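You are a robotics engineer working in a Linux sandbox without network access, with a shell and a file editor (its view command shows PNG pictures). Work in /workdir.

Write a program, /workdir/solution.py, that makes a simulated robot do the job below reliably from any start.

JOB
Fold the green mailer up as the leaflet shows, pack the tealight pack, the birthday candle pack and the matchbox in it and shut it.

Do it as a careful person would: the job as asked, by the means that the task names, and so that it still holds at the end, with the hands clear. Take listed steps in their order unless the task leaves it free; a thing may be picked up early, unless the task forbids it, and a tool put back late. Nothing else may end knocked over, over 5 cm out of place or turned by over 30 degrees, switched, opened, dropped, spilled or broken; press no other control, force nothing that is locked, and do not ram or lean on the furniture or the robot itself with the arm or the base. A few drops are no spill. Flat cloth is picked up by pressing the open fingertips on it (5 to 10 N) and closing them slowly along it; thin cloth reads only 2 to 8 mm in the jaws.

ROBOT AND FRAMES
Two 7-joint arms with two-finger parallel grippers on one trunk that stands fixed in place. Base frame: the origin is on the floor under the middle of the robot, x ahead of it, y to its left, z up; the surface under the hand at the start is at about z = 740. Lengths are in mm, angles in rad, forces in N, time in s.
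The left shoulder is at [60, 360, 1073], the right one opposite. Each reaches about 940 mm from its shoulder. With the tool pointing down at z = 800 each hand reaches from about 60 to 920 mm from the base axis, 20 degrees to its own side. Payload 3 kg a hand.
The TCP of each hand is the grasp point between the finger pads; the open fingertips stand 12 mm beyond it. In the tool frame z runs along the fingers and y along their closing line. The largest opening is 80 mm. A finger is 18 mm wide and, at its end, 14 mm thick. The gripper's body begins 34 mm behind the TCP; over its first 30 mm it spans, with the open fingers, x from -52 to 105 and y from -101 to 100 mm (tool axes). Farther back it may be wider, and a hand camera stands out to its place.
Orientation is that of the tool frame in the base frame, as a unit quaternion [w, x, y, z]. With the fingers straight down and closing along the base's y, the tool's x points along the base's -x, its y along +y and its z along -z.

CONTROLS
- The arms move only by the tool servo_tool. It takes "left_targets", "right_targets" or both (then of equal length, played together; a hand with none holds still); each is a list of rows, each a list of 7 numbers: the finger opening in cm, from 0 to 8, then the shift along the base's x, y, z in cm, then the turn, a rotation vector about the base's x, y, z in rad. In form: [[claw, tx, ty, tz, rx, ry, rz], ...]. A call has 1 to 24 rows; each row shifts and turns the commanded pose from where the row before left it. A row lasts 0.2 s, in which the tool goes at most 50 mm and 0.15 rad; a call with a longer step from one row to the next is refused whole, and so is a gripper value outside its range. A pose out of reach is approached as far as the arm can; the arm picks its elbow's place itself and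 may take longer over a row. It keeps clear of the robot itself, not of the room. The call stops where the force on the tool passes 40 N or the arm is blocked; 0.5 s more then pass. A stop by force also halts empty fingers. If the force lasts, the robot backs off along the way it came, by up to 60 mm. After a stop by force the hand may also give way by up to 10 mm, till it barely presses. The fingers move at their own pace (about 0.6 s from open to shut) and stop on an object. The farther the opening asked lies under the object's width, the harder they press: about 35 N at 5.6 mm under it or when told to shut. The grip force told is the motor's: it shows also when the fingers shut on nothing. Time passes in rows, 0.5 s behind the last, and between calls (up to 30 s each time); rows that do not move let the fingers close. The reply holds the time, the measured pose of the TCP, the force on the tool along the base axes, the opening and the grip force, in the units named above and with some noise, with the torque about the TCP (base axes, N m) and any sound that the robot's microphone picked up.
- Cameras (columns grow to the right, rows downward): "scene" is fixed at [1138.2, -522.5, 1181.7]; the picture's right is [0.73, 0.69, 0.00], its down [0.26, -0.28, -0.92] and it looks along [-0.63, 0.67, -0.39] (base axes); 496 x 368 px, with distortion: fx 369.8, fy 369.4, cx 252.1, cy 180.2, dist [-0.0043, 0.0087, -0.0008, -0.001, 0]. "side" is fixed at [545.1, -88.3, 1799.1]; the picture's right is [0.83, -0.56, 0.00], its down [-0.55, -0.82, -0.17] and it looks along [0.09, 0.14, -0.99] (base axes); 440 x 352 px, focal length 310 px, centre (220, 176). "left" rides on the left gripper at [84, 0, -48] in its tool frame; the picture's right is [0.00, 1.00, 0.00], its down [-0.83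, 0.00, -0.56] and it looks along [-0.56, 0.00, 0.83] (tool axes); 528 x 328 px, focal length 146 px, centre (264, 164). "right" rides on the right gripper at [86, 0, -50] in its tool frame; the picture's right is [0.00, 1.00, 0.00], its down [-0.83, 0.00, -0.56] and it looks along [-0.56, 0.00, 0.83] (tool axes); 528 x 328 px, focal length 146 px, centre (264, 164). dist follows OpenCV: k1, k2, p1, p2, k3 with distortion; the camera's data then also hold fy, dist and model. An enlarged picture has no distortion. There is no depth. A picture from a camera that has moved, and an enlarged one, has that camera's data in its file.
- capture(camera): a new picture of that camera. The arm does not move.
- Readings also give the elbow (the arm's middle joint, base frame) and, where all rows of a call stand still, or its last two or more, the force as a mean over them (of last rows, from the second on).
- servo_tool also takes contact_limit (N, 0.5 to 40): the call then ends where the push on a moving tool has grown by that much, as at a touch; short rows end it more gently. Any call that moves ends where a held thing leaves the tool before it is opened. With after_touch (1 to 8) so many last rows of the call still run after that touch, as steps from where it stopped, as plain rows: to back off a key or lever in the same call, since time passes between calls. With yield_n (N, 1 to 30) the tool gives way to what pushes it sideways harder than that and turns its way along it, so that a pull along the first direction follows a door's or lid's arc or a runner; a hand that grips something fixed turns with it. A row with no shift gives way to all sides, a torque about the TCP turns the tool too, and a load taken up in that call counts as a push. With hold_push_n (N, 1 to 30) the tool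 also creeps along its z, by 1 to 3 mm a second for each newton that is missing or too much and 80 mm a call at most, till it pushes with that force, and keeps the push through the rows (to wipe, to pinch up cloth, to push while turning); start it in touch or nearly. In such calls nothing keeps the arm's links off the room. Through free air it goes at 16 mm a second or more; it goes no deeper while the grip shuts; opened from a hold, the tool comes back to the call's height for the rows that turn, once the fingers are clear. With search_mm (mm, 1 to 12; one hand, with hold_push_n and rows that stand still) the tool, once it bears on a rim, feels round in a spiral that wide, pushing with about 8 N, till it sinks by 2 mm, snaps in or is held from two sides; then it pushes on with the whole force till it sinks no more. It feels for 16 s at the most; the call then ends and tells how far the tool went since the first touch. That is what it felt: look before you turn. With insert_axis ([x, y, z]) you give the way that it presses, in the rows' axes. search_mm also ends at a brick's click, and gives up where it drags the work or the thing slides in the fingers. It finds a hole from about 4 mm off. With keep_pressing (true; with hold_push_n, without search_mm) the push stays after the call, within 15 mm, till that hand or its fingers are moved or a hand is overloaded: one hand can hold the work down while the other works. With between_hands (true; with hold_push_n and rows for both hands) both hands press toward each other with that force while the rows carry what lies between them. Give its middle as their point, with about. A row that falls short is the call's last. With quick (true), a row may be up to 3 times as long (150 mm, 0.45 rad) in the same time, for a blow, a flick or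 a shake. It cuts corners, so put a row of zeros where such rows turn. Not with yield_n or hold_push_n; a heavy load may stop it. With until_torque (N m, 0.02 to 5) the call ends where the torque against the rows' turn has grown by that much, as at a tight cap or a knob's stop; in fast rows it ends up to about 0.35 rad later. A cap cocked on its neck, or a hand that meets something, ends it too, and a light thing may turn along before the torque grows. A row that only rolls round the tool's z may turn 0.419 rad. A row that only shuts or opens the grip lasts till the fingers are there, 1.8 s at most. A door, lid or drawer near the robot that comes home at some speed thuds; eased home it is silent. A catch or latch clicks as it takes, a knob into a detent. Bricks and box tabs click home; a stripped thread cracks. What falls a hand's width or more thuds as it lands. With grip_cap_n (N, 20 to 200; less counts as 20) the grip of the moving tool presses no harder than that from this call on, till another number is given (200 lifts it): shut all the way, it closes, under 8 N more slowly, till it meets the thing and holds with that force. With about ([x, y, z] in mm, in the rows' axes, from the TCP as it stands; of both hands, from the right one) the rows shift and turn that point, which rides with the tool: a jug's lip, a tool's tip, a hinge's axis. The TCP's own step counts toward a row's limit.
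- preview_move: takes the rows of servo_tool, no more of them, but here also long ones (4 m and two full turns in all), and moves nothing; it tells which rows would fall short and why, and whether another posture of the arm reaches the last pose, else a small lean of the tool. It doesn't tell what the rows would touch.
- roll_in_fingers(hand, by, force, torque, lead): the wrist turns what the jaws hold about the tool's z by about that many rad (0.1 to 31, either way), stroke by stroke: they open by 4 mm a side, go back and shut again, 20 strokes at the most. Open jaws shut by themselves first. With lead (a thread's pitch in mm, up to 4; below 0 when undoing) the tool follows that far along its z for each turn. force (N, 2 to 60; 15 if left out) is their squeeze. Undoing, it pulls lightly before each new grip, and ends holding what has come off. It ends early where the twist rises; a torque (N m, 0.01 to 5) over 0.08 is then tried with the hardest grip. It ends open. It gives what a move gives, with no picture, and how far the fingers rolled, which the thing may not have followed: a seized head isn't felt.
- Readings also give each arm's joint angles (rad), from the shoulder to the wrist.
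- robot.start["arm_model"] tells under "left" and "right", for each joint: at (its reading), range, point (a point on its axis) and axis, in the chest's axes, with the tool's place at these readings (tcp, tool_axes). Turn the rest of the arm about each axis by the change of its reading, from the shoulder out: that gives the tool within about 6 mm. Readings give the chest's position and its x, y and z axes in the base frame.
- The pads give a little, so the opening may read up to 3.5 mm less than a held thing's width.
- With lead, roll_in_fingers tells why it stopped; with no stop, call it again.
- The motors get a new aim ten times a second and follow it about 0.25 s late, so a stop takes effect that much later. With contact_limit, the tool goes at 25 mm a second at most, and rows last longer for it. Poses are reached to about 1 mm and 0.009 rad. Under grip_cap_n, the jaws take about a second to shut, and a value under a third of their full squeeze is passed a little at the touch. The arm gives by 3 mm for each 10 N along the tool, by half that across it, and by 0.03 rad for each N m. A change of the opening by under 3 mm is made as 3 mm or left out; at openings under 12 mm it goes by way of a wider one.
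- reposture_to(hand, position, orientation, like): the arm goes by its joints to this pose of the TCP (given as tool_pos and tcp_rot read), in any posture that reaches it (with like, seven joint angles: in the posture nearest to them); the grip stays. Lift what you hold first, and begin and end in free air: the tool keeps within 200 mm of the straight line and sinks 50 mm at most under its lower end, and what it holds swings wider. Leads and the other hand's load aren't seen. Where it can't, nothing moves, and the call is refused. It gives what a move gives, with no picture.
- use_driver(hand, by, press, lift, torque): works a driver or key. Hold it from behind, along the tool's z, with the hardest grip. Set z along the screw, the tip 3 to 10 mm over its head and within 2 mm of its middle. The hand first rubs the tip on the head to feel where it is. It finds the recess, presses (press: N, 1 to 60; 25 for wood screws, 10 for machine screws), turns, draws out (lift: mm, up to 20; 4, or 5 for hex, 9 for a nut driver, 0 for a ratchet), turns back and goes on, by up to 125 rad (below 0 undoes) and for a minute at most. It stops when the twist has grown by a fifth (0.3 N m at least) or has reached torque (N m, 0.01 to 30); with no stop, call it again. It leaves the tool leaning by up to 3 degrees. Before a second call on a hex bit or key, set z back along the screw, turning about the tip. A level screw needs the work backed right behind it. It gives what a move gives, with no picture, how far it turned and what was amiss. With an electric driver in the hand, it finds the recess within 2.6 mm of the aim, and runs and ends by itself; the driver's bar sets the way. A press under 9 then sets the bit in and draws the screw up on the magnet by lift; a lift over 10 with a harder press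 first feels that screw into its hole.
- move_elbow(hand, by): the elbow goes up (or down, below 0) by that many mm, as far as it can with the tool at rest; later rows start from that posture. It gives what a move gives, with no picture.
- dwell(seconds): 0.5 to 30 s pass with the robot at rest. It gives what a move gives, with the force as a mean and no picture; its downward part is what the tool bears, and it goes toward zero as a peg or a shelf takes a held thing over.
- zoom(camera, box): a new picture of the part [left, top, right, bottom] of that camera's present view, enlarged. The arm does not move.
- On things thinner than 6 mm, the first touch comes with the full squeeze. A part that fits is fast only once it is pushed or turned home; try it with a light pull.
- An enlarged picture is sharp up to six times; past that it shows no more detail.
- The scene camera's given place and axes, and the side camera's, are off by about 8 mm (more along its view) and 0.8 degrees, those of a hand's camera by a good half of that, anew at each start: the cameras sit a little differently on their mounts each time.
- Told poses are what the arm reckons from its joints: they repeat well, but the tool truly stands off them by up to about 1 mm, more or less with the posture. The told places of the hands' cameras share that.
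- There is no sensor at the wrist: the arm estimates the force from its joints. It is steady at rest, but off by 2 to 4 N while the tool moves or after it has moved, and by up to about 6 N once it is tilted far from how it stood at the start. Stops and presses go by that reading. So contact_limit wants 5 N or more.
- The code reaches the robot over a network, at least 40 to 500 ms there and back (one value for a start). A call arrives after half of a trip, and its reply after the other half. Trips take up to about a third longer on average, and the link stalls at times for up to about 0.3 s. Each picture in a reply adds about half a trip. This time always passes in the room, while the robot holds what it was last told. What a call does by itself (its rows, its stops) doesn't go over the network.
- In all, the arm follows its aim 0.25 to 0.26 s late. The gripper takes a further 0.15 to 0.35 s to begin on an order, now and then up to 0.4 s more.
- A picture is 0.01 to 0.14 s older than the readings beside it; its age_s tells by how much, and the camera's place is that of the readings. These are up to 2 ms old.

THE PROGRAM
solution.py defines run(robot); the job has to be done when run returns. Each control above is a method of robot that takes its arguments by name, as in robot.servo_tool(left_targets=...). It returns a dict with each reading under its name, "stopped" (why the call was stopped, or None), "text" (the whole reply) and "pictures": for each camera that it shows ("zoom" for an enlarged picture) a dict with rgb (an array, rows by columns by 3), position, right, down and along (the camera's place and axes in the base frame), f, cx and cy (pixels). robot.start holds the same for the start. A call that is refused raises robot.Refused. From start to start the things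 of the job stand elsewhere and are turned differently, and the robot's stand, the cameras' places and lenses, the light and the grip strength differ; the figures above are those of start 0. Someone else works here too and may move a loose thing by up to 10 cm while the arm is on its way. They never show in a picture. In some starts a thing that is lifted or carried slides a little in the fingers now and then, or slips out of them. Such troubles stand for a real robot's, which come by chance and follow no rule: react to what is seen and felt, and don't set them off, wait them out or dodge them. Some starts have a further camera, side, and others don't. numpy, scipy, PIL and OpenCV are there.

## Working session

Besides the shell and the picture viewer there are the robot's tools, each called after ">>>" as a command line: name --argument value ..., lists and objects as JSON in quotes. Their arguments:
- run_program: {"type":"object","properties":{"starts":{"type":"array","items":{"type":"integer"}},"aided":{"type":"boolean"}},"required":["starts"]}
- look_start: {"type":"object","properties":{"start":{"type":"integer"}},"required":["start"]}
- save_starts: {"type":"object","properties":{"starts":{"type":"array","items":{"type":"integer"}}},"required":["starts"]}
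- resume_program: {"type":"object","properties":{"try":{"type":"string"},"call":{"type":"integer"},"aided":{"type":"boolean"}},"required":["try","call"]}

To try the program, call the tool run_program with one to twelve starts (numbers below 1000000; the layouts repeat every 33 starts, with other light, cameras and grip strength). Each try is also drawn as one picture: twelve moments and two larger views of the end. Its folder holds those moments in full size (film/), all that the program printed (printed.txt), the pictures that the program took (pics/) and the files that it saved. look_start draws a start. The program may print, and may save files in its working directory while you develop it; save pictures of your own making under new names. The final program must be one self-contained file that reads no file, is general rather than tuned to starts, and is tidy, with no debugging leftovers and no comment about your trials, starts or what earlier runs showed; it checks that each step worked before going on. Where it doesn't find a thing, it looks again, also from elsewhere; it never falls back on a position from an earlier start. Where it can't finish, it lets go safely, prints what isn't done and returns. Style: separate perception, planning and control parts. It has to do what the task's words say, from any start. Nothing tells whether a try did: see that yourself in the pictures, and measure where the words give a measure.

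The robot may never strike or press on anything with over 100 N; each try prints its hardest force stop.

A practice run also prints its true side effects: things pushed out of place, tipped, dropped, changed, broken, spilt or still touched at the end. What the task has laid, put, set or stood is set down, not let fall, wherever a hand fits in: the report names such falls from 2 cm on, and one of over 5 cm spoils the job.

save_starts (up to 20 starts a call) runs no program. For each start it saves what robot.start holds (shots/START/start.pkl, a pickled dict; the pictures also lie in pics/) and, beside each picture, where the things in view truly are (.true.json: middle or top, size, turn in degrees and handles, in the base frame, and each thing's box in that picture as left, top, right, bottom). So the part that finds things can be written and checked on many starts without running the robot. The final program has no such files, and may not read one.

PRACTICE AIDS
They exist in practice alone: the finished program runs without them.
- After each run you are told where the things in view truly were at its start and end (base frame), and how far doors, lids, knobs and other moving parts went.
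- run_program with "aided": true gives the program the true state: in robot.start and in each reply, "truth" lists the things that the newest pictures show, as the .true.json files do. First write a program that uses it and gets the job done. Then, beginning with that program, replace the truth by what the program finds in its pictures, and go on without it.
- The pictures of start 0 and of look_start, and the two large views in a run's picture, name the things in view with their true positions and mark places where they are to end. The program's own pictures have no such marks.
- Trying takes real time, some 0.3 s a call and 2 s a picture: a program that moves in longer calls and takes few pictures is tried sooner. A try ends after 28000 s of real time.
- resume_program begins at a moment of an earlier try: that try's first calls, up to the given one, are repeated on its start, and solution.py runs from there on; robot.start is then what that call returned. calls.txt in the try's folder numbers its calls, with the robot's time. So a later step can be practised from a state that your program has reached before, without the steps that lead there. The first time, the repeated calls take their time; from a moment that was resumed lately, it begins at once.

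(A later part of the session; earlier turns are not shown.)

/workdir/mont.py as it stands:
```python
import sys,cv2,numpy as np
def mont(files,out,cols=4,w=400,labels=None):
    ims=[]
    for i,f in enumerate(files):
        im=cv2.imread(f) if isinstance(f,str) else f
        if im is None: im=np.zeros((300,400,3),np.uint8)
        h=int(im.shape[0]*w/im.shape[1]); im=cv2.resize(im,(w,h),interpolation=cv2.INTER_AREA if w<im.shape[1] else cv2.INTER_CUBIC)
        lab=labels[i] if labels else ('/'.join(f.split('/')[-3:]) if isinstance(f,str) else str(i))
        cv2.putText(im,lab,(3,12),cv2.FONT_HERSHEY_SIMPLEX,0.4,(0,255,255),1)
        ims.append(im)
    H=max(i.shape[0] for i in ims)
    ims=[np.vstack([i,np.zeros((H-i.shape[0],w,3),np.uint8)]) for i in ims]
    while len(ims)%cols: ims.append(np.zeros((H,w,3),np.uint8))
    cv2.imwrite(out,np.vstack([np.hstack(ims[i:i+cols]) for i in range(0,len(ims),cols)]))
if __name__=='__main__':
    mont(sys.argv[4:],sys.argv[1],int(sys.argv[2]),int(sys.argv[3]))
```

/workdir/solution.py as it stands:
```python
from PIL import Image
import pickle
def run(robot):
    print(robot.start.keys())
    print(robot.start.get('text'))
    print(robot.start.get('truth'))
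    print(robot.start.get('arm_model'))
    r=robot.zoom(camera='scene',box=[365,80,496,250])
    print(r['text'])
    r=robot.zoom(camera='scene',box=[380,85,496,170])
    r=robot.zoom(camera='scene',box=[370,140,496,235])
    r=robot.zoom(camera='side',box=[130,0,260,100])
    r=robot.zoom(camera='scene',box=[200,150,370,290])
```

View /tmp/m.png

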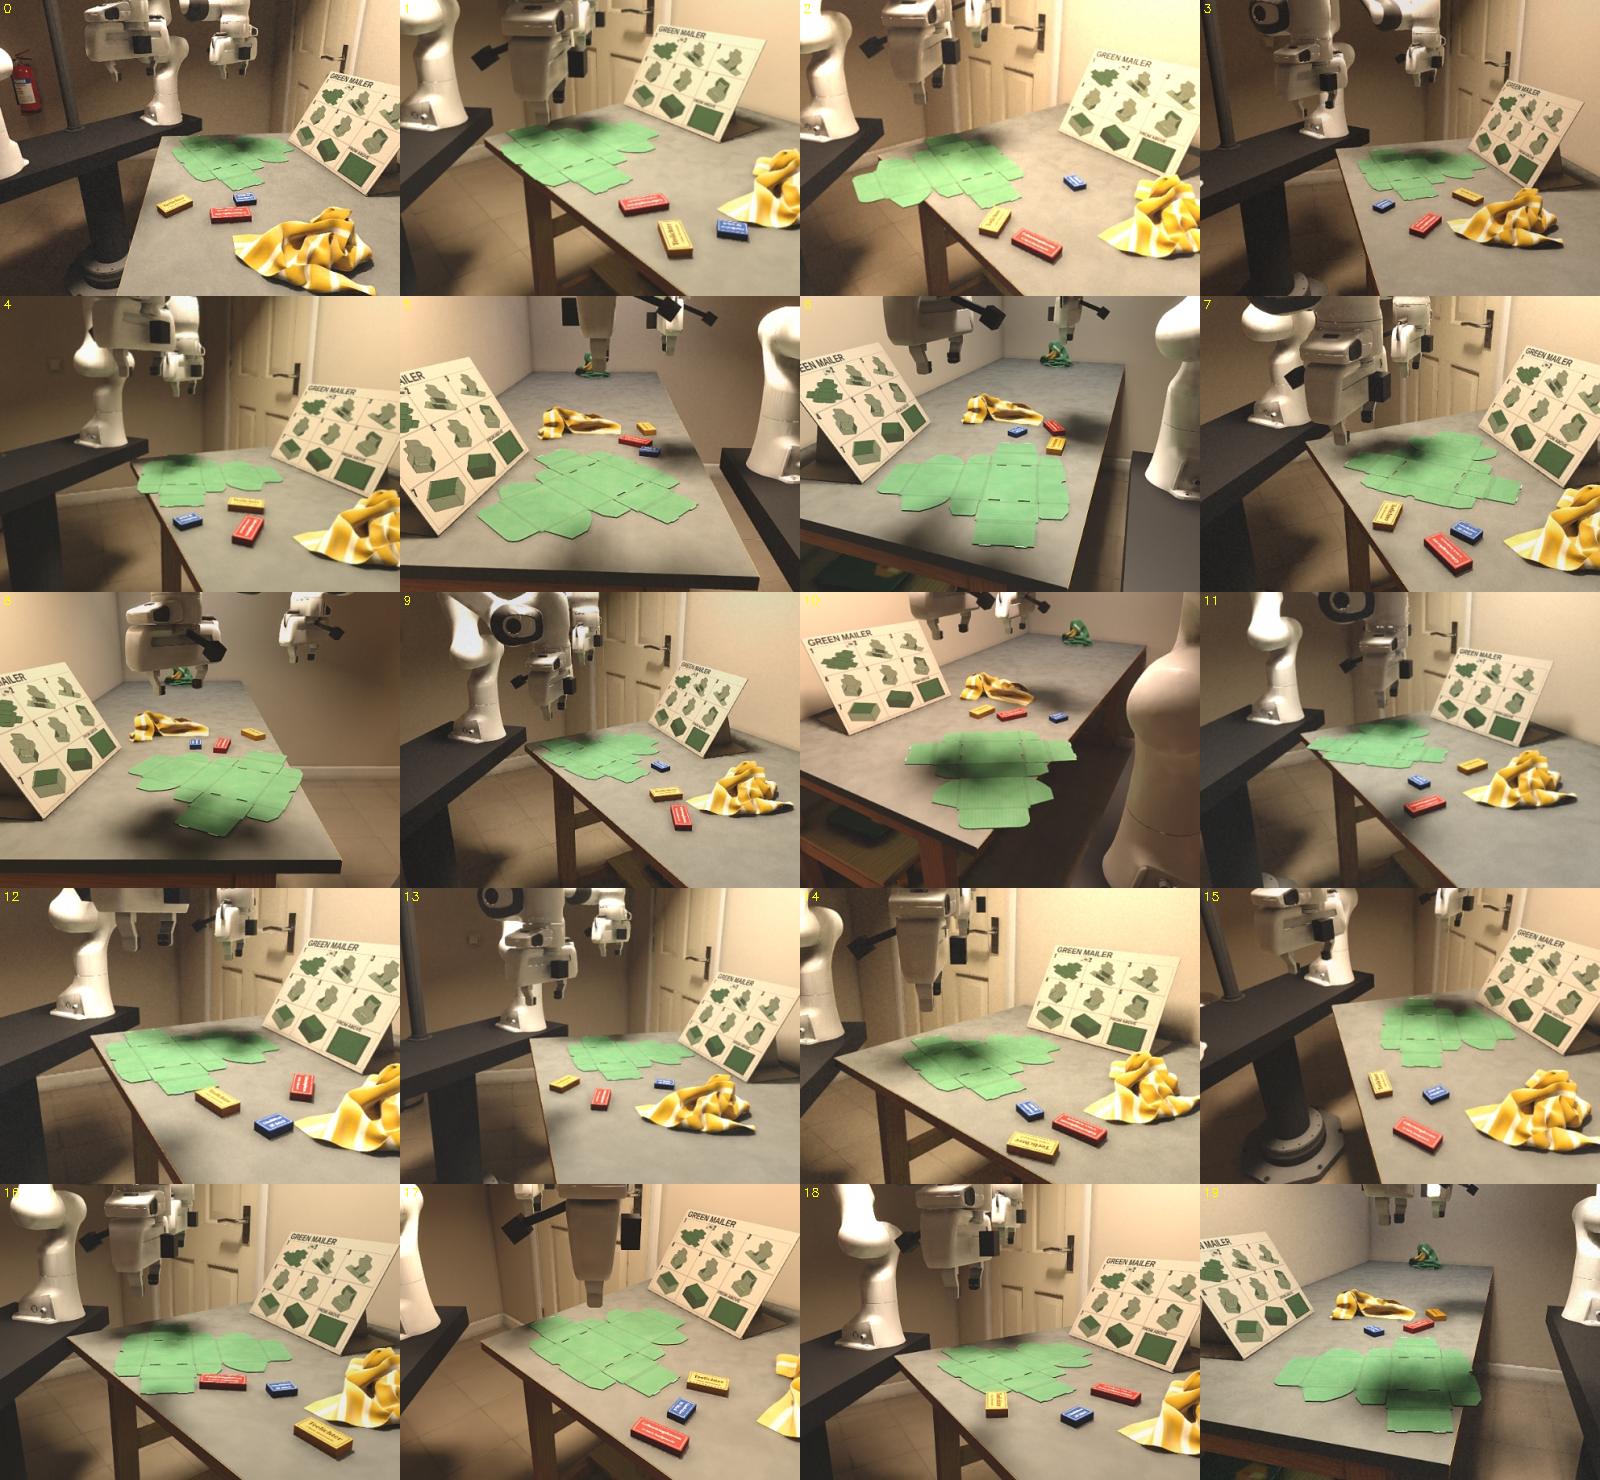

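```bash
cd /workdir; python3 - <<'E'
import pickle,json,glob,numpy as np
acc={}
for s in range(20):
    T={}
    for f in glob.glob(f'shots/{s}/pics/*.true.json'):
        for t in json.load(open(f))['things']: T[t['name']]=t
    m=T['green mailer'];c=np.array(m['centre']);a=np.radians(m['yaw'])
    R=np.array([[np.cos(a),np.sin(a),0],[-np.sin(a),np.cos(a),0],[0,0,1]])
    for n,t in T.items():
        if n.startswith('green mailer ') and 'pivot' in t:
            acc.setdefault(n,[]).append(np.r_[R@(np.array(t['centre'])-c),R@(np.array(t['pivot'])-c),R@np.array(t['axis']),R@(np.array(t['handles'][0])-c) if 'handles' in t else [0,0,0],t['shut_open']])
    print(s,[n for n in T if not n.startswith('green')])
np.set_printoptions(precision=1,suppress=True,linewidth=200)
for n in sorted(acc): print(n.ljust(34),len(acc[n]),np.mean(acc[n],0), np.std(acc[n],0).max().round(1))
E
```

```text
0 ['tealight pack', 'birthday candle pack', 'matchbox']
1 ['tealight pack', 'birthday candle pack', 'matchbox']
2 ['tealight pack', 'birthday candle pack', 'matchbox']
3 ['tealight pack', 'birthday candle pack', 'matchbox']
4 ['tealight pack', 'birthday candle pack', 'matchbox']
5 ['tealight pack', 'birthday candle pack', 'matchbox']
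6 ['tealight pack', 'birthday candle pack', 'matchbox']
7 ['tealight pack', 'birthday candle pack', 'matchbox']
8 ['tealight pack', 'birthday candle pack', 'matchbox']
9 ['tealight pack', 'birthday candle pack', 'matchbox']
10 ['tealight pack', 'birthday candle pack', 'matchbox', 'yellow tea towel']
11 ['tealight pack', 'birthday candle pack', 'matchbox']
12 ['tealight pack', 'birthday candle pack', 'matchbox', 'mailer leaflet']
13 ['tealight pack', 'birthday candle pack', 'matchbox']
14 ['tealight pack', 'birthday candle pack', 'matchbox']
15 ['tealight pack', 'birthday candle pack', 'matchbox']
16 ['tealight pack', 'birthday candle pack', 'matchbox']
17 ['tealight pack', 'birthday candle pack', 'matchbox']
18 ['tealight pack', 'birthday candle pack', 'matchbox']
19 ['tealight pack', 'birthday candle pack', 'matchbox']
green mailer back wall             20 [-0.3 91.7  0.  -0.2 59.   0.   1.  -0.   0.   0.   0.   0.  90.   0. ] 0.5
green mailer front wall            13 [  0.3 -91.    0.    0.1 -59.    0.   -1.   -0.    0.    0.    0.    0.   90.    0. ] 0.6
green mailer left back ear         19 [-111.4   90.1    0.   -85.2   92.3    0.    -0.     1.     0.  -132.1   86.2    0.1   90.     0. ] 0.7
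green mailer left front ear        15 [-111.2  -90.4    0.1  -84.9  -92.5    0.1   -0.     1.     0.  -131.8  -86.4    0.1   90.     0. ] 0.6
green mailer left inner wall       15 [-192.1   -0.2    0.1 -160.2   -0.2    0.1    0.     1.     0.  -216.4   -0.2    0.1   90.     0. ] 0.9
green mailer left lid wing         18 [-101.4  182.     0.1  -77.3  179.7    0.1    0.     1.     0.  -125.3  193.9    0.1   90.     0. ] 0.9
green mailer left outer wall       18 [-121.1    0.     0.   -88.5   -0.     0.     0.     1.     0.     0.     0.     0.    90.     0. ] 0.6
green mailer left wall top         17 [-157.1   -0.     0.1 -153.4   -0.1    0.1    0.     1.     0.     0.     0.     0.    90.     0. ] 0.7
green mailer lid                   17 [ -0.3 181.5   0.1  -0.1 123.9   0.    1.   -0.    0.    0.    0.    0.   90.    0. ] 0.8
green mailer right back ear        13 [110.9  90.4   0.   84.7  92.4   0.   -0.   -1.    0.  131.7  86.5   0.   90.    0. ] 0.6
green mailer right front ear       11 [111.2 -90.    0.   85.1 -92.    0.    0.   -1.    0.  131.9 -85.8   0.   90.    0. ] 0.9
green mailer right inner wall      8 [191.9   0.5   0.  159.7   0.3   0.    0.   -1.    0.  216.3   0.4   0.   90.    0. ] 1.3
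green mailer right lid wing        7 [100.8 182.2   0.   76.7 179.9   0.   -0.   -1.    0.  124.8 194.2   0.   90.    0. ] 0.9
green mailer right outer wall      13 [120.8  -0.2   0.   88.1  -0.    0.   -0.   -1.    0.    0.    0.    0.   90.    0. ] 0.6
green mailer right wall top        9 [156.6   0.3   0.  152.9   0.2   0.   -0.   -1.    0.    0.    0.    0.   90.    0. ] 0.8
green mailer tuck flap             5 [  0.3 267.6   0.   -0.  238.6   0.    1.   -0.    0.    0.1 289.    0.   90.    0. ] 1.2
```

```bash
cd /workdir; pip list 2>/dev/null | head -40; mkdir -p dev; cat > dev/lib0.py <<'E'
import numpy as np, cv2, math
from scipy.spatial.transform import Rotation as Rot, Slerp
np.set_printoptions(precision=1,suppress=True,linewidth=200)
def q2R(q): return Rot.from_quat([q[1],q[2],q[3],q[0]]).as_matrix()
def R2q(R):
    q=Rot.from_matrix(R).as_quat(); return [float(q[3]),float(q[0]),float(q[1]),float(q[2])]
def rot(axis,deg):
    a=np.array({'x':[1,0,0],'y':[0,1,0],'z':[0,0,1]}[axis] if isinstance(axis,str) else axis,float)
    return Rot.from_rotvec(a/np.linalg.norm(a)*math.radians(deg)).as_matrix()
DOWN=np.diag([-1.,1,-1])
def frame(z,y=None,x=None):
    z=np.array(z,float);z/=np.linalg.norm(z)
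    if y is not None:
        y=np.array(y,float);y-=z*(y@z);y/=np.linalg.norm(y);return np.c_[np.cross(y,z),y,z]
    x=np.array(x,float);x-=z*(x@z);x/=np.linalg.norm(x);return np.c_[x,np.cross(z,x),z]
class Bot:
    def __init__(s,robot):
        s.r=robot;s.last=robot.start;s.p={};s.R={};s.w={};s.truth={};s.n=0
        for h in('left','right'): s.sync(h);s.w[h]=s.last[h+'_width']
        s.note(robot.start)
    def note(s,r):
        if 'left_tool_pos' in r: s.last=r
        for t in r.get('truth',[]) or []: s.truth[t['name'].replace('green mailer ','')]=t
    def sync(s,h):
        s.p[h]=np.array(s.last[h+'_tool_pos'],float);s.R[h]=q2R(s.last[h+'_tcp_rot'])
    def pos(s,h): return np.array(s.last[h+'_tool_pos'],float)
    def force(s,h): return np.array(s.last[h+'_ft_force'],float)
    def go(s,left=None,right=None,step=45,turn=0.14,hold=0,**kw):
        """each: list of (p,R,w) way points, None keeps"""
        way={h:v for h,v in(('left',left),('right',right)) if v is not None}
        for h in way:
            if isinstance(way[h],tuple): way[h]=[way[h]]
        n=max(len(v) for v in way.values())
        cur={h:(s.p[h],s.R[h],s.w[h]) for h in way};rows={h:[] for h in way};poses={h:[] for h in way}
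        for i in range(n):
            tg={}
            k=1
            for h in way:
                t=way[h][min(i,len(way[h])-1)];t=tuple(t)+(None,)*(3-len(t))
                tg[h]=tuple(cur[h][j] if t[j] is None else (np.array(t[j],float) if j<2 else t[j]) for j in range(3))
                k=max(k,math.ceil(np.linalg.norm(tg[h][0]-cur[h][0])/step-1e-6),math.ceil(Rot.from_matrix(tg[h][1]@cur[h][1].T).magnitude()/turn-1e-6))
            for h in way:
                d=(tg[h][0]-cur[h][0])/k;rv=Rot.from_matrix(tg[h][1]@cur[h][1].T).as_rotvec()/k
                for j in range(k):
                    rows[h].append([float(tg[h][2]/10),*map(float,d/10),*map(float,rv)])
                cur[h]=tg[h]
        for h in way:
            rows[h]+=[[float(cur[h][2]/10),0,0,0,0,0,0]]*hold
        N=len(next(iter(rows.values())))
        for a in range(0,N,24):
            r=s.r.servo_tool(**{h+'_targets':rows[h][a:a+24] for h in way},**kw);s.note(r);s.n+=1
            if r['stopped']:
                print('STOP',r['stopped'])
                for h in way: s.sync(h);s.w[h]=cur[h][2]
                return r
        for h in way: s.p[h],s.R[h],s.w[h]=cur[h]
        return r
    def repost(s,h,p,R,like=None):
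        kw={'like':list(map(float,like))} if like is not None else {}
        r=s.r.reposture_to(hand=h,position=list(map(float,p)),orientation=R2q(R),**kw);s.note(r);s.sync(h);return r
    def st(s,tag=''):
        L=s.last
        print(tag,'t=%.1f'%L['time_s'],*['%s p%s err%s F%s w%.1f'%(h[0],s.pos(h),s.pos(h)-s.p[h],s.force(h),L[h+'_width']) for h in('left','right')])
    def zoom(s,cam,box):
        r=s.r.zoom(camera=cam,box=[int(v) for v in box]);s.note(r);return r
    def cap(s,cam):
        r=s.r.capture(camera=cam);s.note(r);return r
def project(pic,P):
    d=np.array(P,float)-np.array(pic['position'])
    z=d@np.array(pic['along'])
    return np.stack([pic['cx']+pic['f']*(d@np.array(pic['right']))/z,pic['cy']+pic['f']*(d@np.array(pic['down']))/z],-1)
E
cat > dev/e1.py <<'E'
def run(robot):
    b=Bot(robot)
    m=b.truth['green mailer'];M=rot('z',m['yaw']);c=np.array(m['centre'])
    # camera of the left hand straight down over the blank
    R=M@rot('z',90)@rot('y',34)@DOWN
    r=b.go(left=(c+M@[0,80,230],R),right=([450,-300,1100],None));b.st()
    print(r['text'],list(r['pictures']))
    r=b.cap('left');print(r['text'],{k:v for k,v in r['pictures']['left'].items() if k!='rgb'})
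    for bx in ([140,30,390,190],[140,150,390,310],[140,110,240,172],[290,110,390,172]):
        r=b.zoom('left',bx);print(r['text'],r['pictures']['zoom']['rgb'].shape)
    R=rot('z',45)@rot('y',-30)@DOWN
    r=b.go(left=([640,360,1020],R));b.st()
    r=b.cap('left')
    r=b.zoom('left',[150,60,380,230])
    b.go(right=([800,-250,1000],rot('z',45)@DOWN,40));b.st()
    r=b.cap('scene')
    u=project(r['pictures']['scene'],b.pos('right'))
    b.zoom('scene',[u[0]-120,max(0,u[1]-150),u[0]+120,u[1]+30])
    b.zoom('scene',[u[0]-45,u[1]-50,u[0]+45,u[1]+18])
    b.go(right=([800,-250,1000],rot('z',-45)@DOWN,40));b.st()
    b.zoom('scene',[u[0]-120,max(0,u[1]-150),u[0]+120,u[1]+30])
    b.zoom('scene',[u[0]-45,u[1]-50,u[0]+45,u[1]+18])
E
cat dev/lib0.py dev/e1.py > solution.py
```

```text
(no output)
```

>>> run_program --starts '[0]' --aided true

```text
start 0: the program ran to its end; ended at 13 s after 16 calls; force stops 0; side effects: none; picture: runs/003_start0/film.png
truly, at the start (base frame, mm): green mailer middle [518.0, 186.0, 741.0], turned -23.0 degrees; tealight pack middle [647.0, -114.0, 749.0], turned 82.0 degrees; green mailer inside top [519.0, 190.0, 743.0], turned -23.0 degrees; birthday candle pack middle [774.0, -51.0, 748.0], turned -132.0 degrees; matchbox middle [760.0, 27.0, 748.0], turned -127.0 degrees; green mailer back wall middle [553.0, 270.0, 741.0], turned to -0.0 degrees (shut 90.0, open 0.0); green mailer left back ear middle [450.0, 312.0, 741.0], turned to 0.0 degrees (shut 90.0, open 0.0); green mailer lid middle [588.0, 353.0, 741.0], turned to -0.0 degrees (shut 90.0, open 0.0); green mailer right back ear middle [655.0, 226.0, 741.0], turned to 0.0 degrees (shut 90.0, open 0.0); green mailer left outer wall middle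 [406.0, 233.0, 741.0], turned to -0.0 degrees (shut 90.0, open 0.0); green mailer left lid wing middle [495.0, 393.0, 741.0], turned to 0.0 degrees (shut 90.0, open 0.0); green mailer right outer wall middle [629.0, 139.0, 741.0], turned to -0.0 degrees (shut 90.0, open 0.0); green mailer right lid wing middle [681.0, 315.0, 741.0], turned to 0.0 degrees (shut 90.0, open 0.0); green mailer left wall top middle [373.0, 246.0, 741.0], turned to 0.0 degrees (shut 90.0, open 0.0); green mailer front wall middle [483.0, 102.0, 741.0], turned to 0.0 degrees (shut 90.0, open 0.0); green mailer right wall top middle [663.0, 125.0, 741.0], turned to 0.0 degrees (shut 90.0, open 0.0)
truly, at the end (base frame, mm): green mailer middle [518.0, 186.0, 741.0], turned -23.0 degrees; tealight pack middle [647.0, -114.0, 749.0], turned 82.0 degrees; green mailer inside top [519.0, 190.0, 743.0], turned -23.0 degrees; birthday candle pack middle [774.0, -51.0, 748.0], turned -132.0 degrees; matchbox middle [760.0, 27.0, 748.0], turned -127.0 degrees; green mailer lid middle [588.0, 353.0, 741.0], turned to -0.0 degrees (shut 90.0, open 0.0); green mailer right lid wing middle [681.0, 315.0, 741.0], turned to 0.0 degrees (shut 90.0, open 0.0); green mailer tuck flap middle [621.0, 433.0, 741.0], turned to -0.0 degrees (shut 90.0, open 0.0); green mailer back wall middle [553.0, 270.0, 741.0], turned to -0.0 degrees (shut 90.0, open 0.0); mailer leaflet middle [861.0, 455.0, 873.0], turned -33.0 degrees; green mailer right back ear middle [655.0, 226.0, 741.0], turned to 0.0 degrees (shut 90.0, open 0.0); green mailer left lid wing middle [495.0, 393.0, 741.0], turned to 0.0 degrees (shut 90.0, open 0.0); green mailer left back ear middle [450.0, 312.0, 741.0], turned to 0.0 degrees (shut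 90.0, open 0.0); green mailer right outer wall middle [629.0, 139.0, 741.0], turned to -0.0 degrees (shut 90.0, open 0.0); green mailer right wall top middle [663.0, 125.0, 741.0], turned to 0.0 degrees (shut 90.0, open 0.0); green mailer right inner wall middle [695.0, 112.0, 741.0], turned to 0.0 degrees (shut 90.0, open 0.0)
truly, parts that move: green mailer back wall turns from 90 (shut) to 0 (open) degrees: -0 at the start, -0 to -0 on the way, -0 at the end; green mailer left back ear turns from 90 (shut) to 0 (open) degrees: 0 at the start, 0 to 0 on the way, 0 at the end; green mailer lid turns from 90 (shut) to 0 (open) degrees: -0 at the start, -0 to -0 on the way, -0 at the end; green mailer right back ear turns from 90 (shut) to 0 (open) degrees: 0 at the start, 0 to 0 on the way, 0 at the end; green mailer left outer wall turns from 90 (shut) to 0 (open) degrees: -0 at the start, -0 to -0 on the way, -0 at the end; green mailer left lid wing turns from 90 (shut) to 0 (open) degrees: 0 at the start, 0 to 0 on the way, 0 at the end; green mailer right outer wall turns from 90 (shut) to 0 (open) degrees: -0 at the start, -0 to -0 on the way, -0 at the end; green mailer right lid wing turns from 90 (shut) to 0 (open) degrees: 0 at the start, 0 to 0 on the way, 0 at the end
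 t=2.6 l p[549.  259.6 971. ] err[-0.3 -0.   0. ] F[-0.6  1.2 -0.3] w80.0 r p[ 450.2 -300.  1100.2] err[0.2 0.  0.2] F[-0.1 -0.2  1.5] w80.0
time_s: 2.6
left_tool_pos: [549.0, 259.6, 971.0]
left_tcp_rot: [-0.245, -0.528, 0.797, -0.16]
left_ft_force: [-0.6, 1.2, -0.3]
left_torque: [-0.24, 0.05, 0.1]
left_width: 80.0
left_finger_force: 0.1
left_joint angles: [0.021, 0.115, 0.007, 2.208, 0.607, 1.141, 0.848]
left_elbow: [178.0, 357.1, 1377.1]
right_tool_pos: [450.2, -300.0, 1100.2]
right_tcp_rot: [0.001, 0.0, 1.0, 0.002]
right_ft_force: [-0.1, -0.2, 1.5]
right_torque: [0.27, -0.03, -0.28]
right_width: 80.0
right_finger_force: 0.0
right_joint angles: [0.229, -0.497, -0.068, 2.492, -0.033, 1.143, 0.182]
right_elbow: [-15.0, -383.0, 1389.9]
left joints allow a turn about the tool's z of: [4.363, -1.222]
right joints allow a turn about the tool's z of: [2.793, -4.712]
chest position: [0.0, 0.1, 1073.0]
chest axes: [[1.0, -0.0001, -0.0001], [0.0001, 1.0, 0.0], [0.0001, 0.0, 1.0]] []
taken {'position': array([ 531.9,  219.6, 1058.4]), 'right': array([-0.9,  0.4,  0. ]), 'down': array([0.4, 0.9, 0. ]), 'along': array([-0.,  0., -1.]), 'f': 145.6, 'cx': 264.0, 'cy': 164.0, 'age_s': 0.032}
2.05 times; it has an f, cx and cy of its own (328, 528, 3)
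2.05 times; it has an f, cx and cy of its own (328, 528, 3)
5.28 times; it has an f, cx and cy of its own (328, 528, 3)
5.28 times; it has an f, cx and cy of its own (328, 528, 3)
 t=5.8 l p[ 640.2  360.3 1019.4] err[ 0.2  0.3 -0.6] F[ 0.4 -1.3 -0.8] w80.0 r p[ 449.8 -299.7 1099.8] err[-0.2  0.3 -0.2] F[-1.1 -0.7  1.3] w80.0
 t=8.9 l p[ 639.7  360.1 1019.3] err[-0.3  0.1 -0.7] F[ 0.9 -1.2 -0.6] w80.0 r p[ 799.8 -250.  1000. ] err[-0.2  0.   0. ] F[ 1.3 -0.7 -0.1] w40.0
 t=12.4 l p[ 639.7  360.  1019.4] err[-0.3  0.  -0.6] F[ 0.9 -1.9 -0.4] w80.0 r p[ 799.7 -249.1 1000.1] err[-0.3  0.9  0.1] F[ 1.6 -0.4 -0.4] w40.0
```

```bash
cd /workdir; ls runs/003_start0/pics/*.png; python3 mont.py /tmp/m.png 2 800 runs/003_start0/pics/00[1-8]*.png; python3 mont.py /tmp/m2.png 2 600 $(ls runs/003_start0/pics/*.png | tail -4)
```

```text
runs/003_start0/pics/000_left.png
runs/003_start0/pics/000_right.png
runs/003_start0/pics/000_scene.png
runs/003_start0/pics/000_side.png
runs/003_start0/pics/002_left.png
runs/003_start0/pics/003_zoom.png
runs/003_start0/pics/004_zoom.png
runs/003_start0/pics/005_zoom.png
runs/003_start0/pics/006_zoom.png
runs/003_start0/pics/009_left.png
runs/003_start0/pics/010_zoom.png
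runs/003_start0/pics/012_scene.png
runs/003_start0/pics/013_zoom.png
runs/003_start0/pics/014_zoom.png
runs/003_start0/pics/016_zoom.png
runs/003_start0/pics/017_zoom.png
```

View /tmp/m.png

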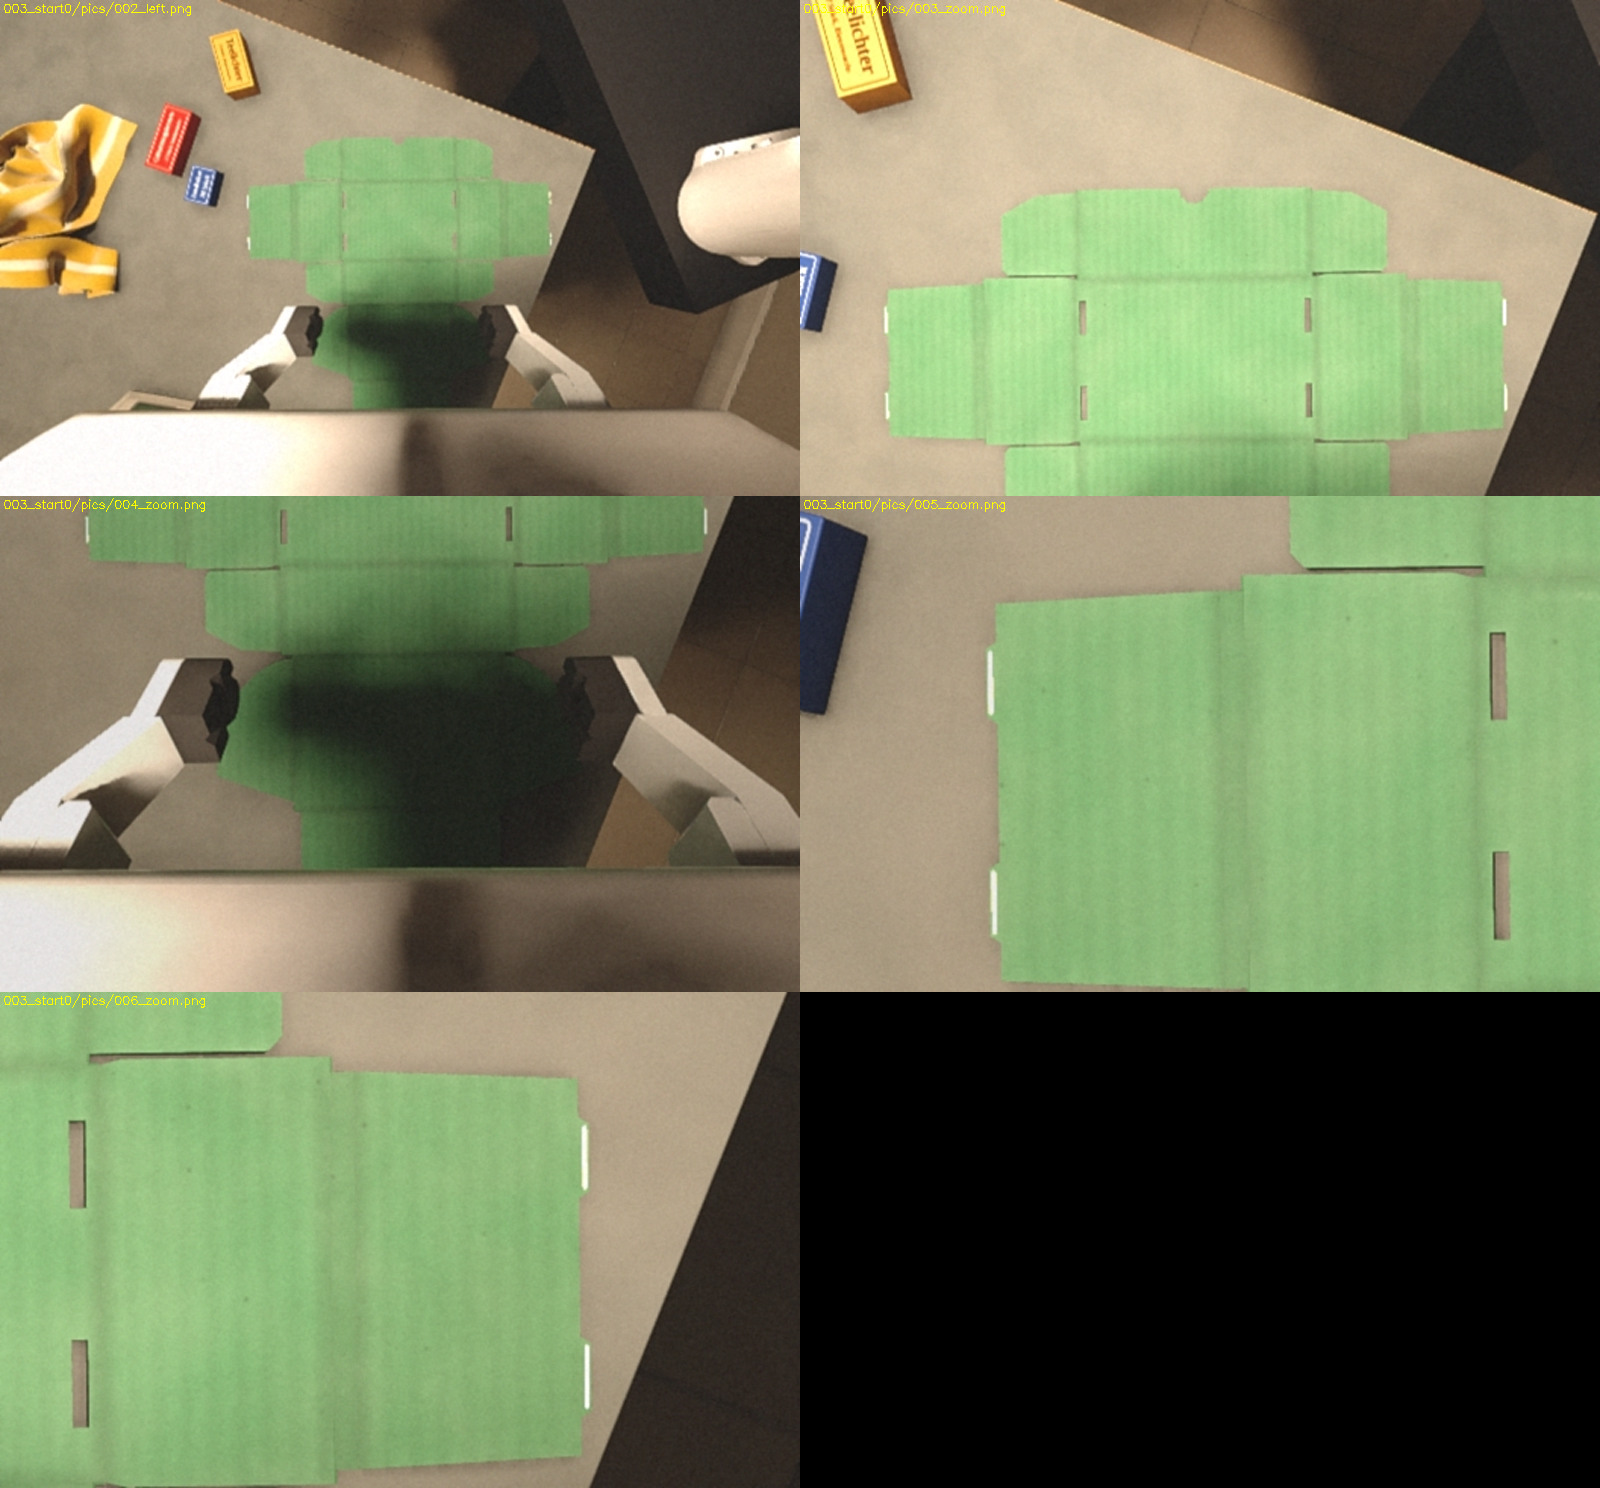

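View /tmp/m2.png

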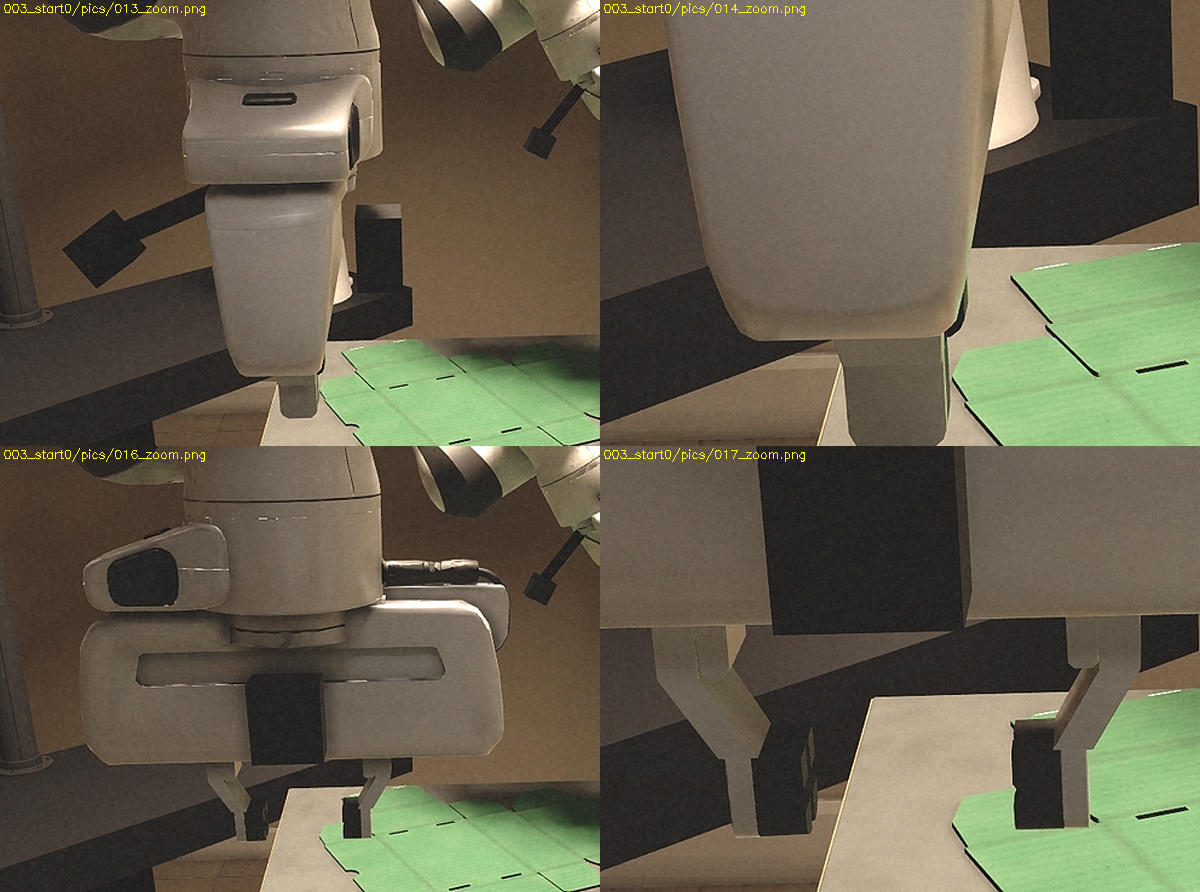

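```bash
cd /workdir; cat > dev/util.py <<'E'
import json,cv2,numpy as np
def load(f):
    j=json.load(open(f.replace('.png','.json')));j['rgb']=cv2.imread(f)[:,:,::-1].copy();return j
def project(pic,P):
    d=np.array(P,float)-np.array(pic['position'])
    z=d@np.array(pic['along'])
    return np.stack([pic['cx']+pic['f']*(d@np.array(pic['right']))/z,pic['cy']+pic['f']*(d@np.array(pic['down']))/z],-1)
def ortho(pic,c,yaw,x0,x1,y0,y1,z,s=2):
    X,Y=np.meshgrid(np.arange(x0,x1,1/s),np.arange(y1,y0,-1/s));a=np.radians(yaw)
    P=np.stack([c[0]+X*np.cos(a)-Y*np.sin(a),c[1]+X*np.sin(a)+Y*np.cos(a),X*0+z],-1)
    u=project(pic,P).astype(np.float32)-0.5
    return cv2.remap(pic['rgb'],u[...,0],u[...,1],cv2.INTER_CUBIC)
E
python3 - <<'E'
import sys;sys.path.insert(0,'dev')
from util import *
A=ortho(load('runs/003_start0/pics/003_zoom.png'),[518,186],-23,-240,240,-140,320,743,2.5)
B=ortho(load('runs/003_start0/pics/004_zoom.png'),[518,186],-23,-240,240,-140,320,743,2.5)
B=(255*(B/255.)**0.6).astype(np.uint8)
A[A.sum(2)==0]=B[A.sum(2)==0]
A=A[:,:,::-1].copy()
for x in range(-240,240,20):
    for y in range(-140,320,20):
        cv2.circle(A,(int((x+240)*2.5),int((320-y)*2.5)),1+(x%100==0 and y%100==0)*2,(0,0,255),-1)
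cv2.imwrite('/tmp/m.png',A)
E
python3 mont.py /tmp/m2.png 1 1000 runs/003_start0/pics/010_zoom.png
```

```text
(no output)
```

View /tmp/m.png

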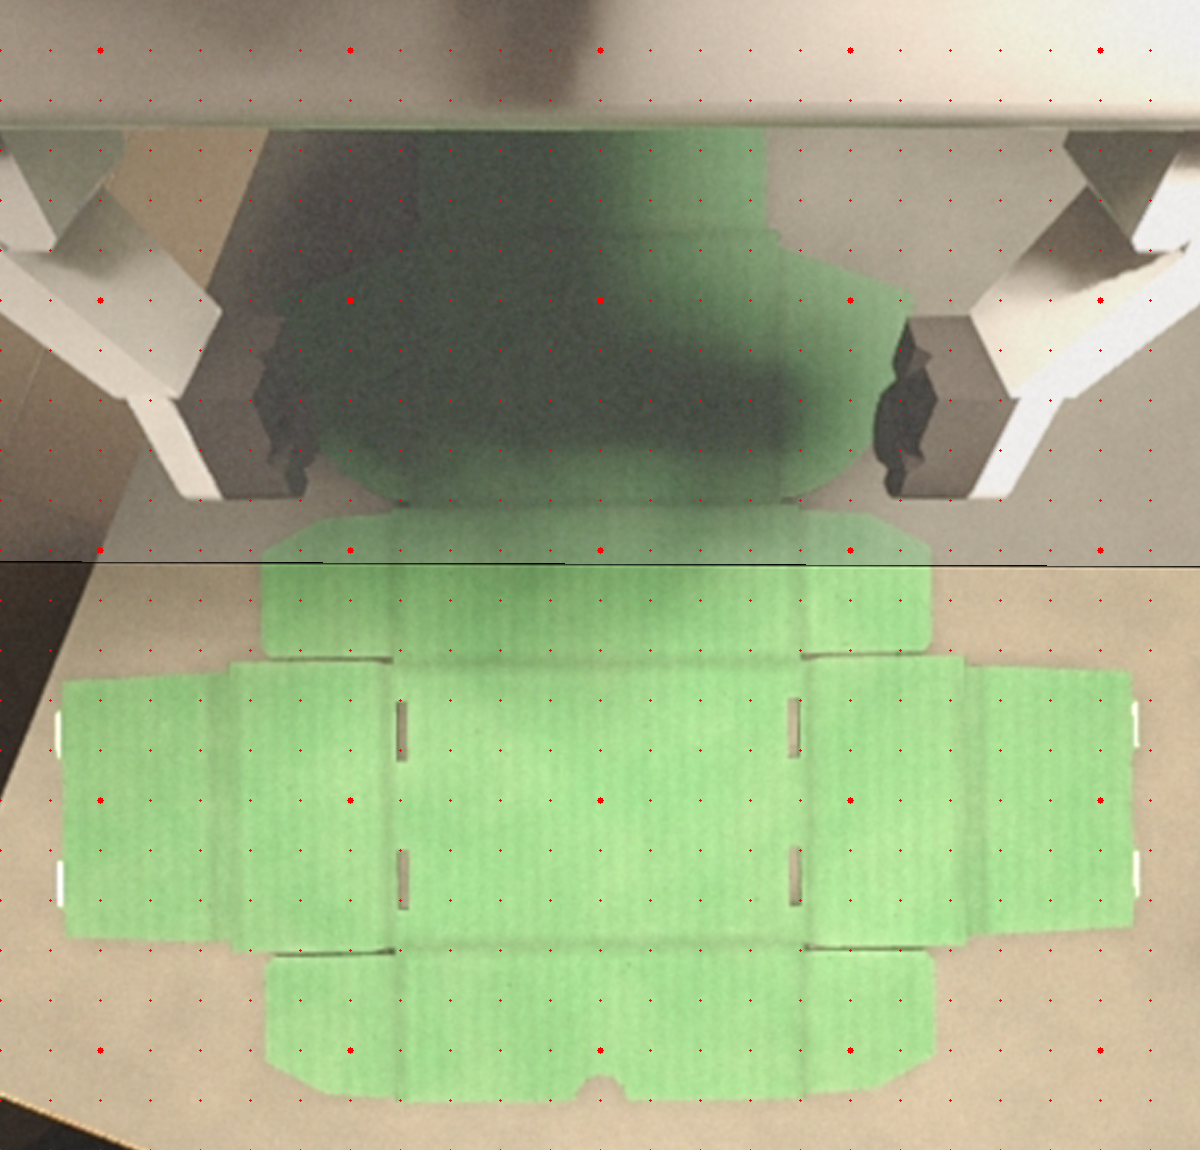

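View /tmp/m2.png

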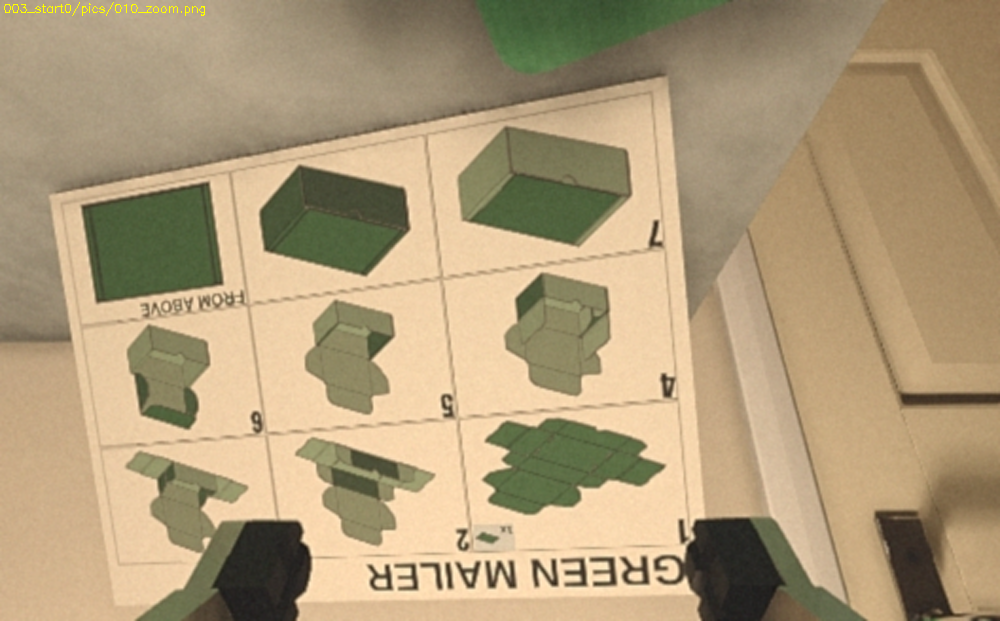

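```bash
cd /workdir; cat >> dev/lib0.py <<'E'
SHORT={'back wall':'B','front wall':'F','left back ear':'lbe','right back ear':'rbe','left front ear':'lfe','right front ear':'rfe','left outer wall':'lo','right outer wall':'ro','left wall top':'lt','right wall top':'rt','left inner wall':'li','right inner wall':'ri','lid':'lid','left lid wing':'lw','right lid wing':'rw','tuck flap':'tf'}
class Exp(Bot):
    def __init__(s,robot):
        super().__init__(robot)
        if 'green mailer' not in s.truth: s.cap('side')
        s.setframe()
    def setframe(s):
        m=s.truth['green mailer'];s.M=rot('z',m['yaw']);s.c=np.array(m['centre'][:2]+[740.])
    def W(s,p): return s.c+s.M@np.array(p,float)
    def L(s,p): return s.M.T@(np.array(p,float)-s.c)
    def P(s,pt,R,w=None,tip=(0,0,12)):
        """tool point tip at mailer-frame point pt, R in the mailer frame"""
        Rw=s.M@R
        return (s.W(pt)-Rw@np.array(tip,float),Rw,w)
    def peek(s,tag='',cam='scene',at=(0,0,30),half=170):
        pic=s.r.start['pictures'].get(cam)
        if not hasattr(s,'cams'): s.cams={}
        if cam not in s.cams: s.cams[cam]=pic if pic is not None else s.cap(cam)['pictures'][cam]
        pic=s.cams[cam]
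        u=project(pic,s.W(at));k=half*pic['f']/((s.W(at)-pic['position'])@pic['along']);H,W_=pic['rgb'].shape[:2]
        r=s.zoom(cam,[max(0,u[0]-k),max(0,u[1]-k*.74),min(W_,u[0]+k),min(H,u[1]+k*.74)])
        s.ang(tag,r)
    def ang(s,tag,r):
        T={t['name'].replace('green mailer ',''):t for t in r.get('truth',[])}
        m=T.get('green mailer')
        print(tag,'|',' '.join('%s=%.0f'%(SHORT[n],T[n]['now']) for n in SHORT if n in T and abs(T[n]['now'])>0.5),'| box',(s.L(m['centre']),m['yaw'],m['tilt']) if m else None,'| FL',s.M.T@s.force('left'),'FR',s.M.T@s.force('right'))
def hand(xdir,tilt=0,roll=0):
    """fingers down; tool x (camera side) at heading xdir; tilt>0 leans the wrist to the camera side; roll leans the wrist to tool +y"""
    return rot('z',xdir)@np.diag([1.,-1,-1])@rot('y',-tilt)@rot('x',roll)
E
cat > dev/e2.py <<'E'
def run(robot):
    b=Exp(robot)
    RH=hand(90,30)
    RP=hand(180)   # tool y = mailer +y
    print(RP,RH)
    tip=(0,54,12)
    b.go(left=b.P((0,30,100),RH,0),right=b.P((-30,-135,100),RP,80,tip));b.st()
    b.go(left=b.P((0,30,15),RH,0),right=b.P((-30,-130,10),RP,80,tip));b.st()
    r=b.go(left=b.P((0,30,-5),RH,0),contact_limit=6,step=5);b.st('touch')
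    print(b.L(b.pos('left')),r['text'][:200])
    r=b.go(right=b.P((-30,-130,-5),RP,80,tip),contact_limit=5,step=3);b.st('touch')
    print(b.L(b.pos('right')))
    b.go(right=b.P((-30,-130,0.3),RP,80,tip),hold=2);b.st()
    b.peek('before',at=(0,-90,20),half=120)
    for y in (-126,-124,-123,-122,-121):
        b.go(right=b.P((-30,y,0.3),RP,80,tip),hold=2);print(y,b.M.T@b.force('right'),b.M.T@b.force('left'))
    b.peek('pushed',at=(0,-90,20),half=120)
    for a in (10,20,40,60):
        b.go(right=[b.P((-30,-59-62*math.cos(math.radians(t)),0.3+62*math.sin(math.radians(t))),RP,80,tip) for t in (a-7,a-3,a)],hold=1)
        b.peek('a%d'%a,at=(0,-90,20),half=120)
E
cat dev/lib0.py dev/e2.py > solution.py
```

```text
(no output)
```

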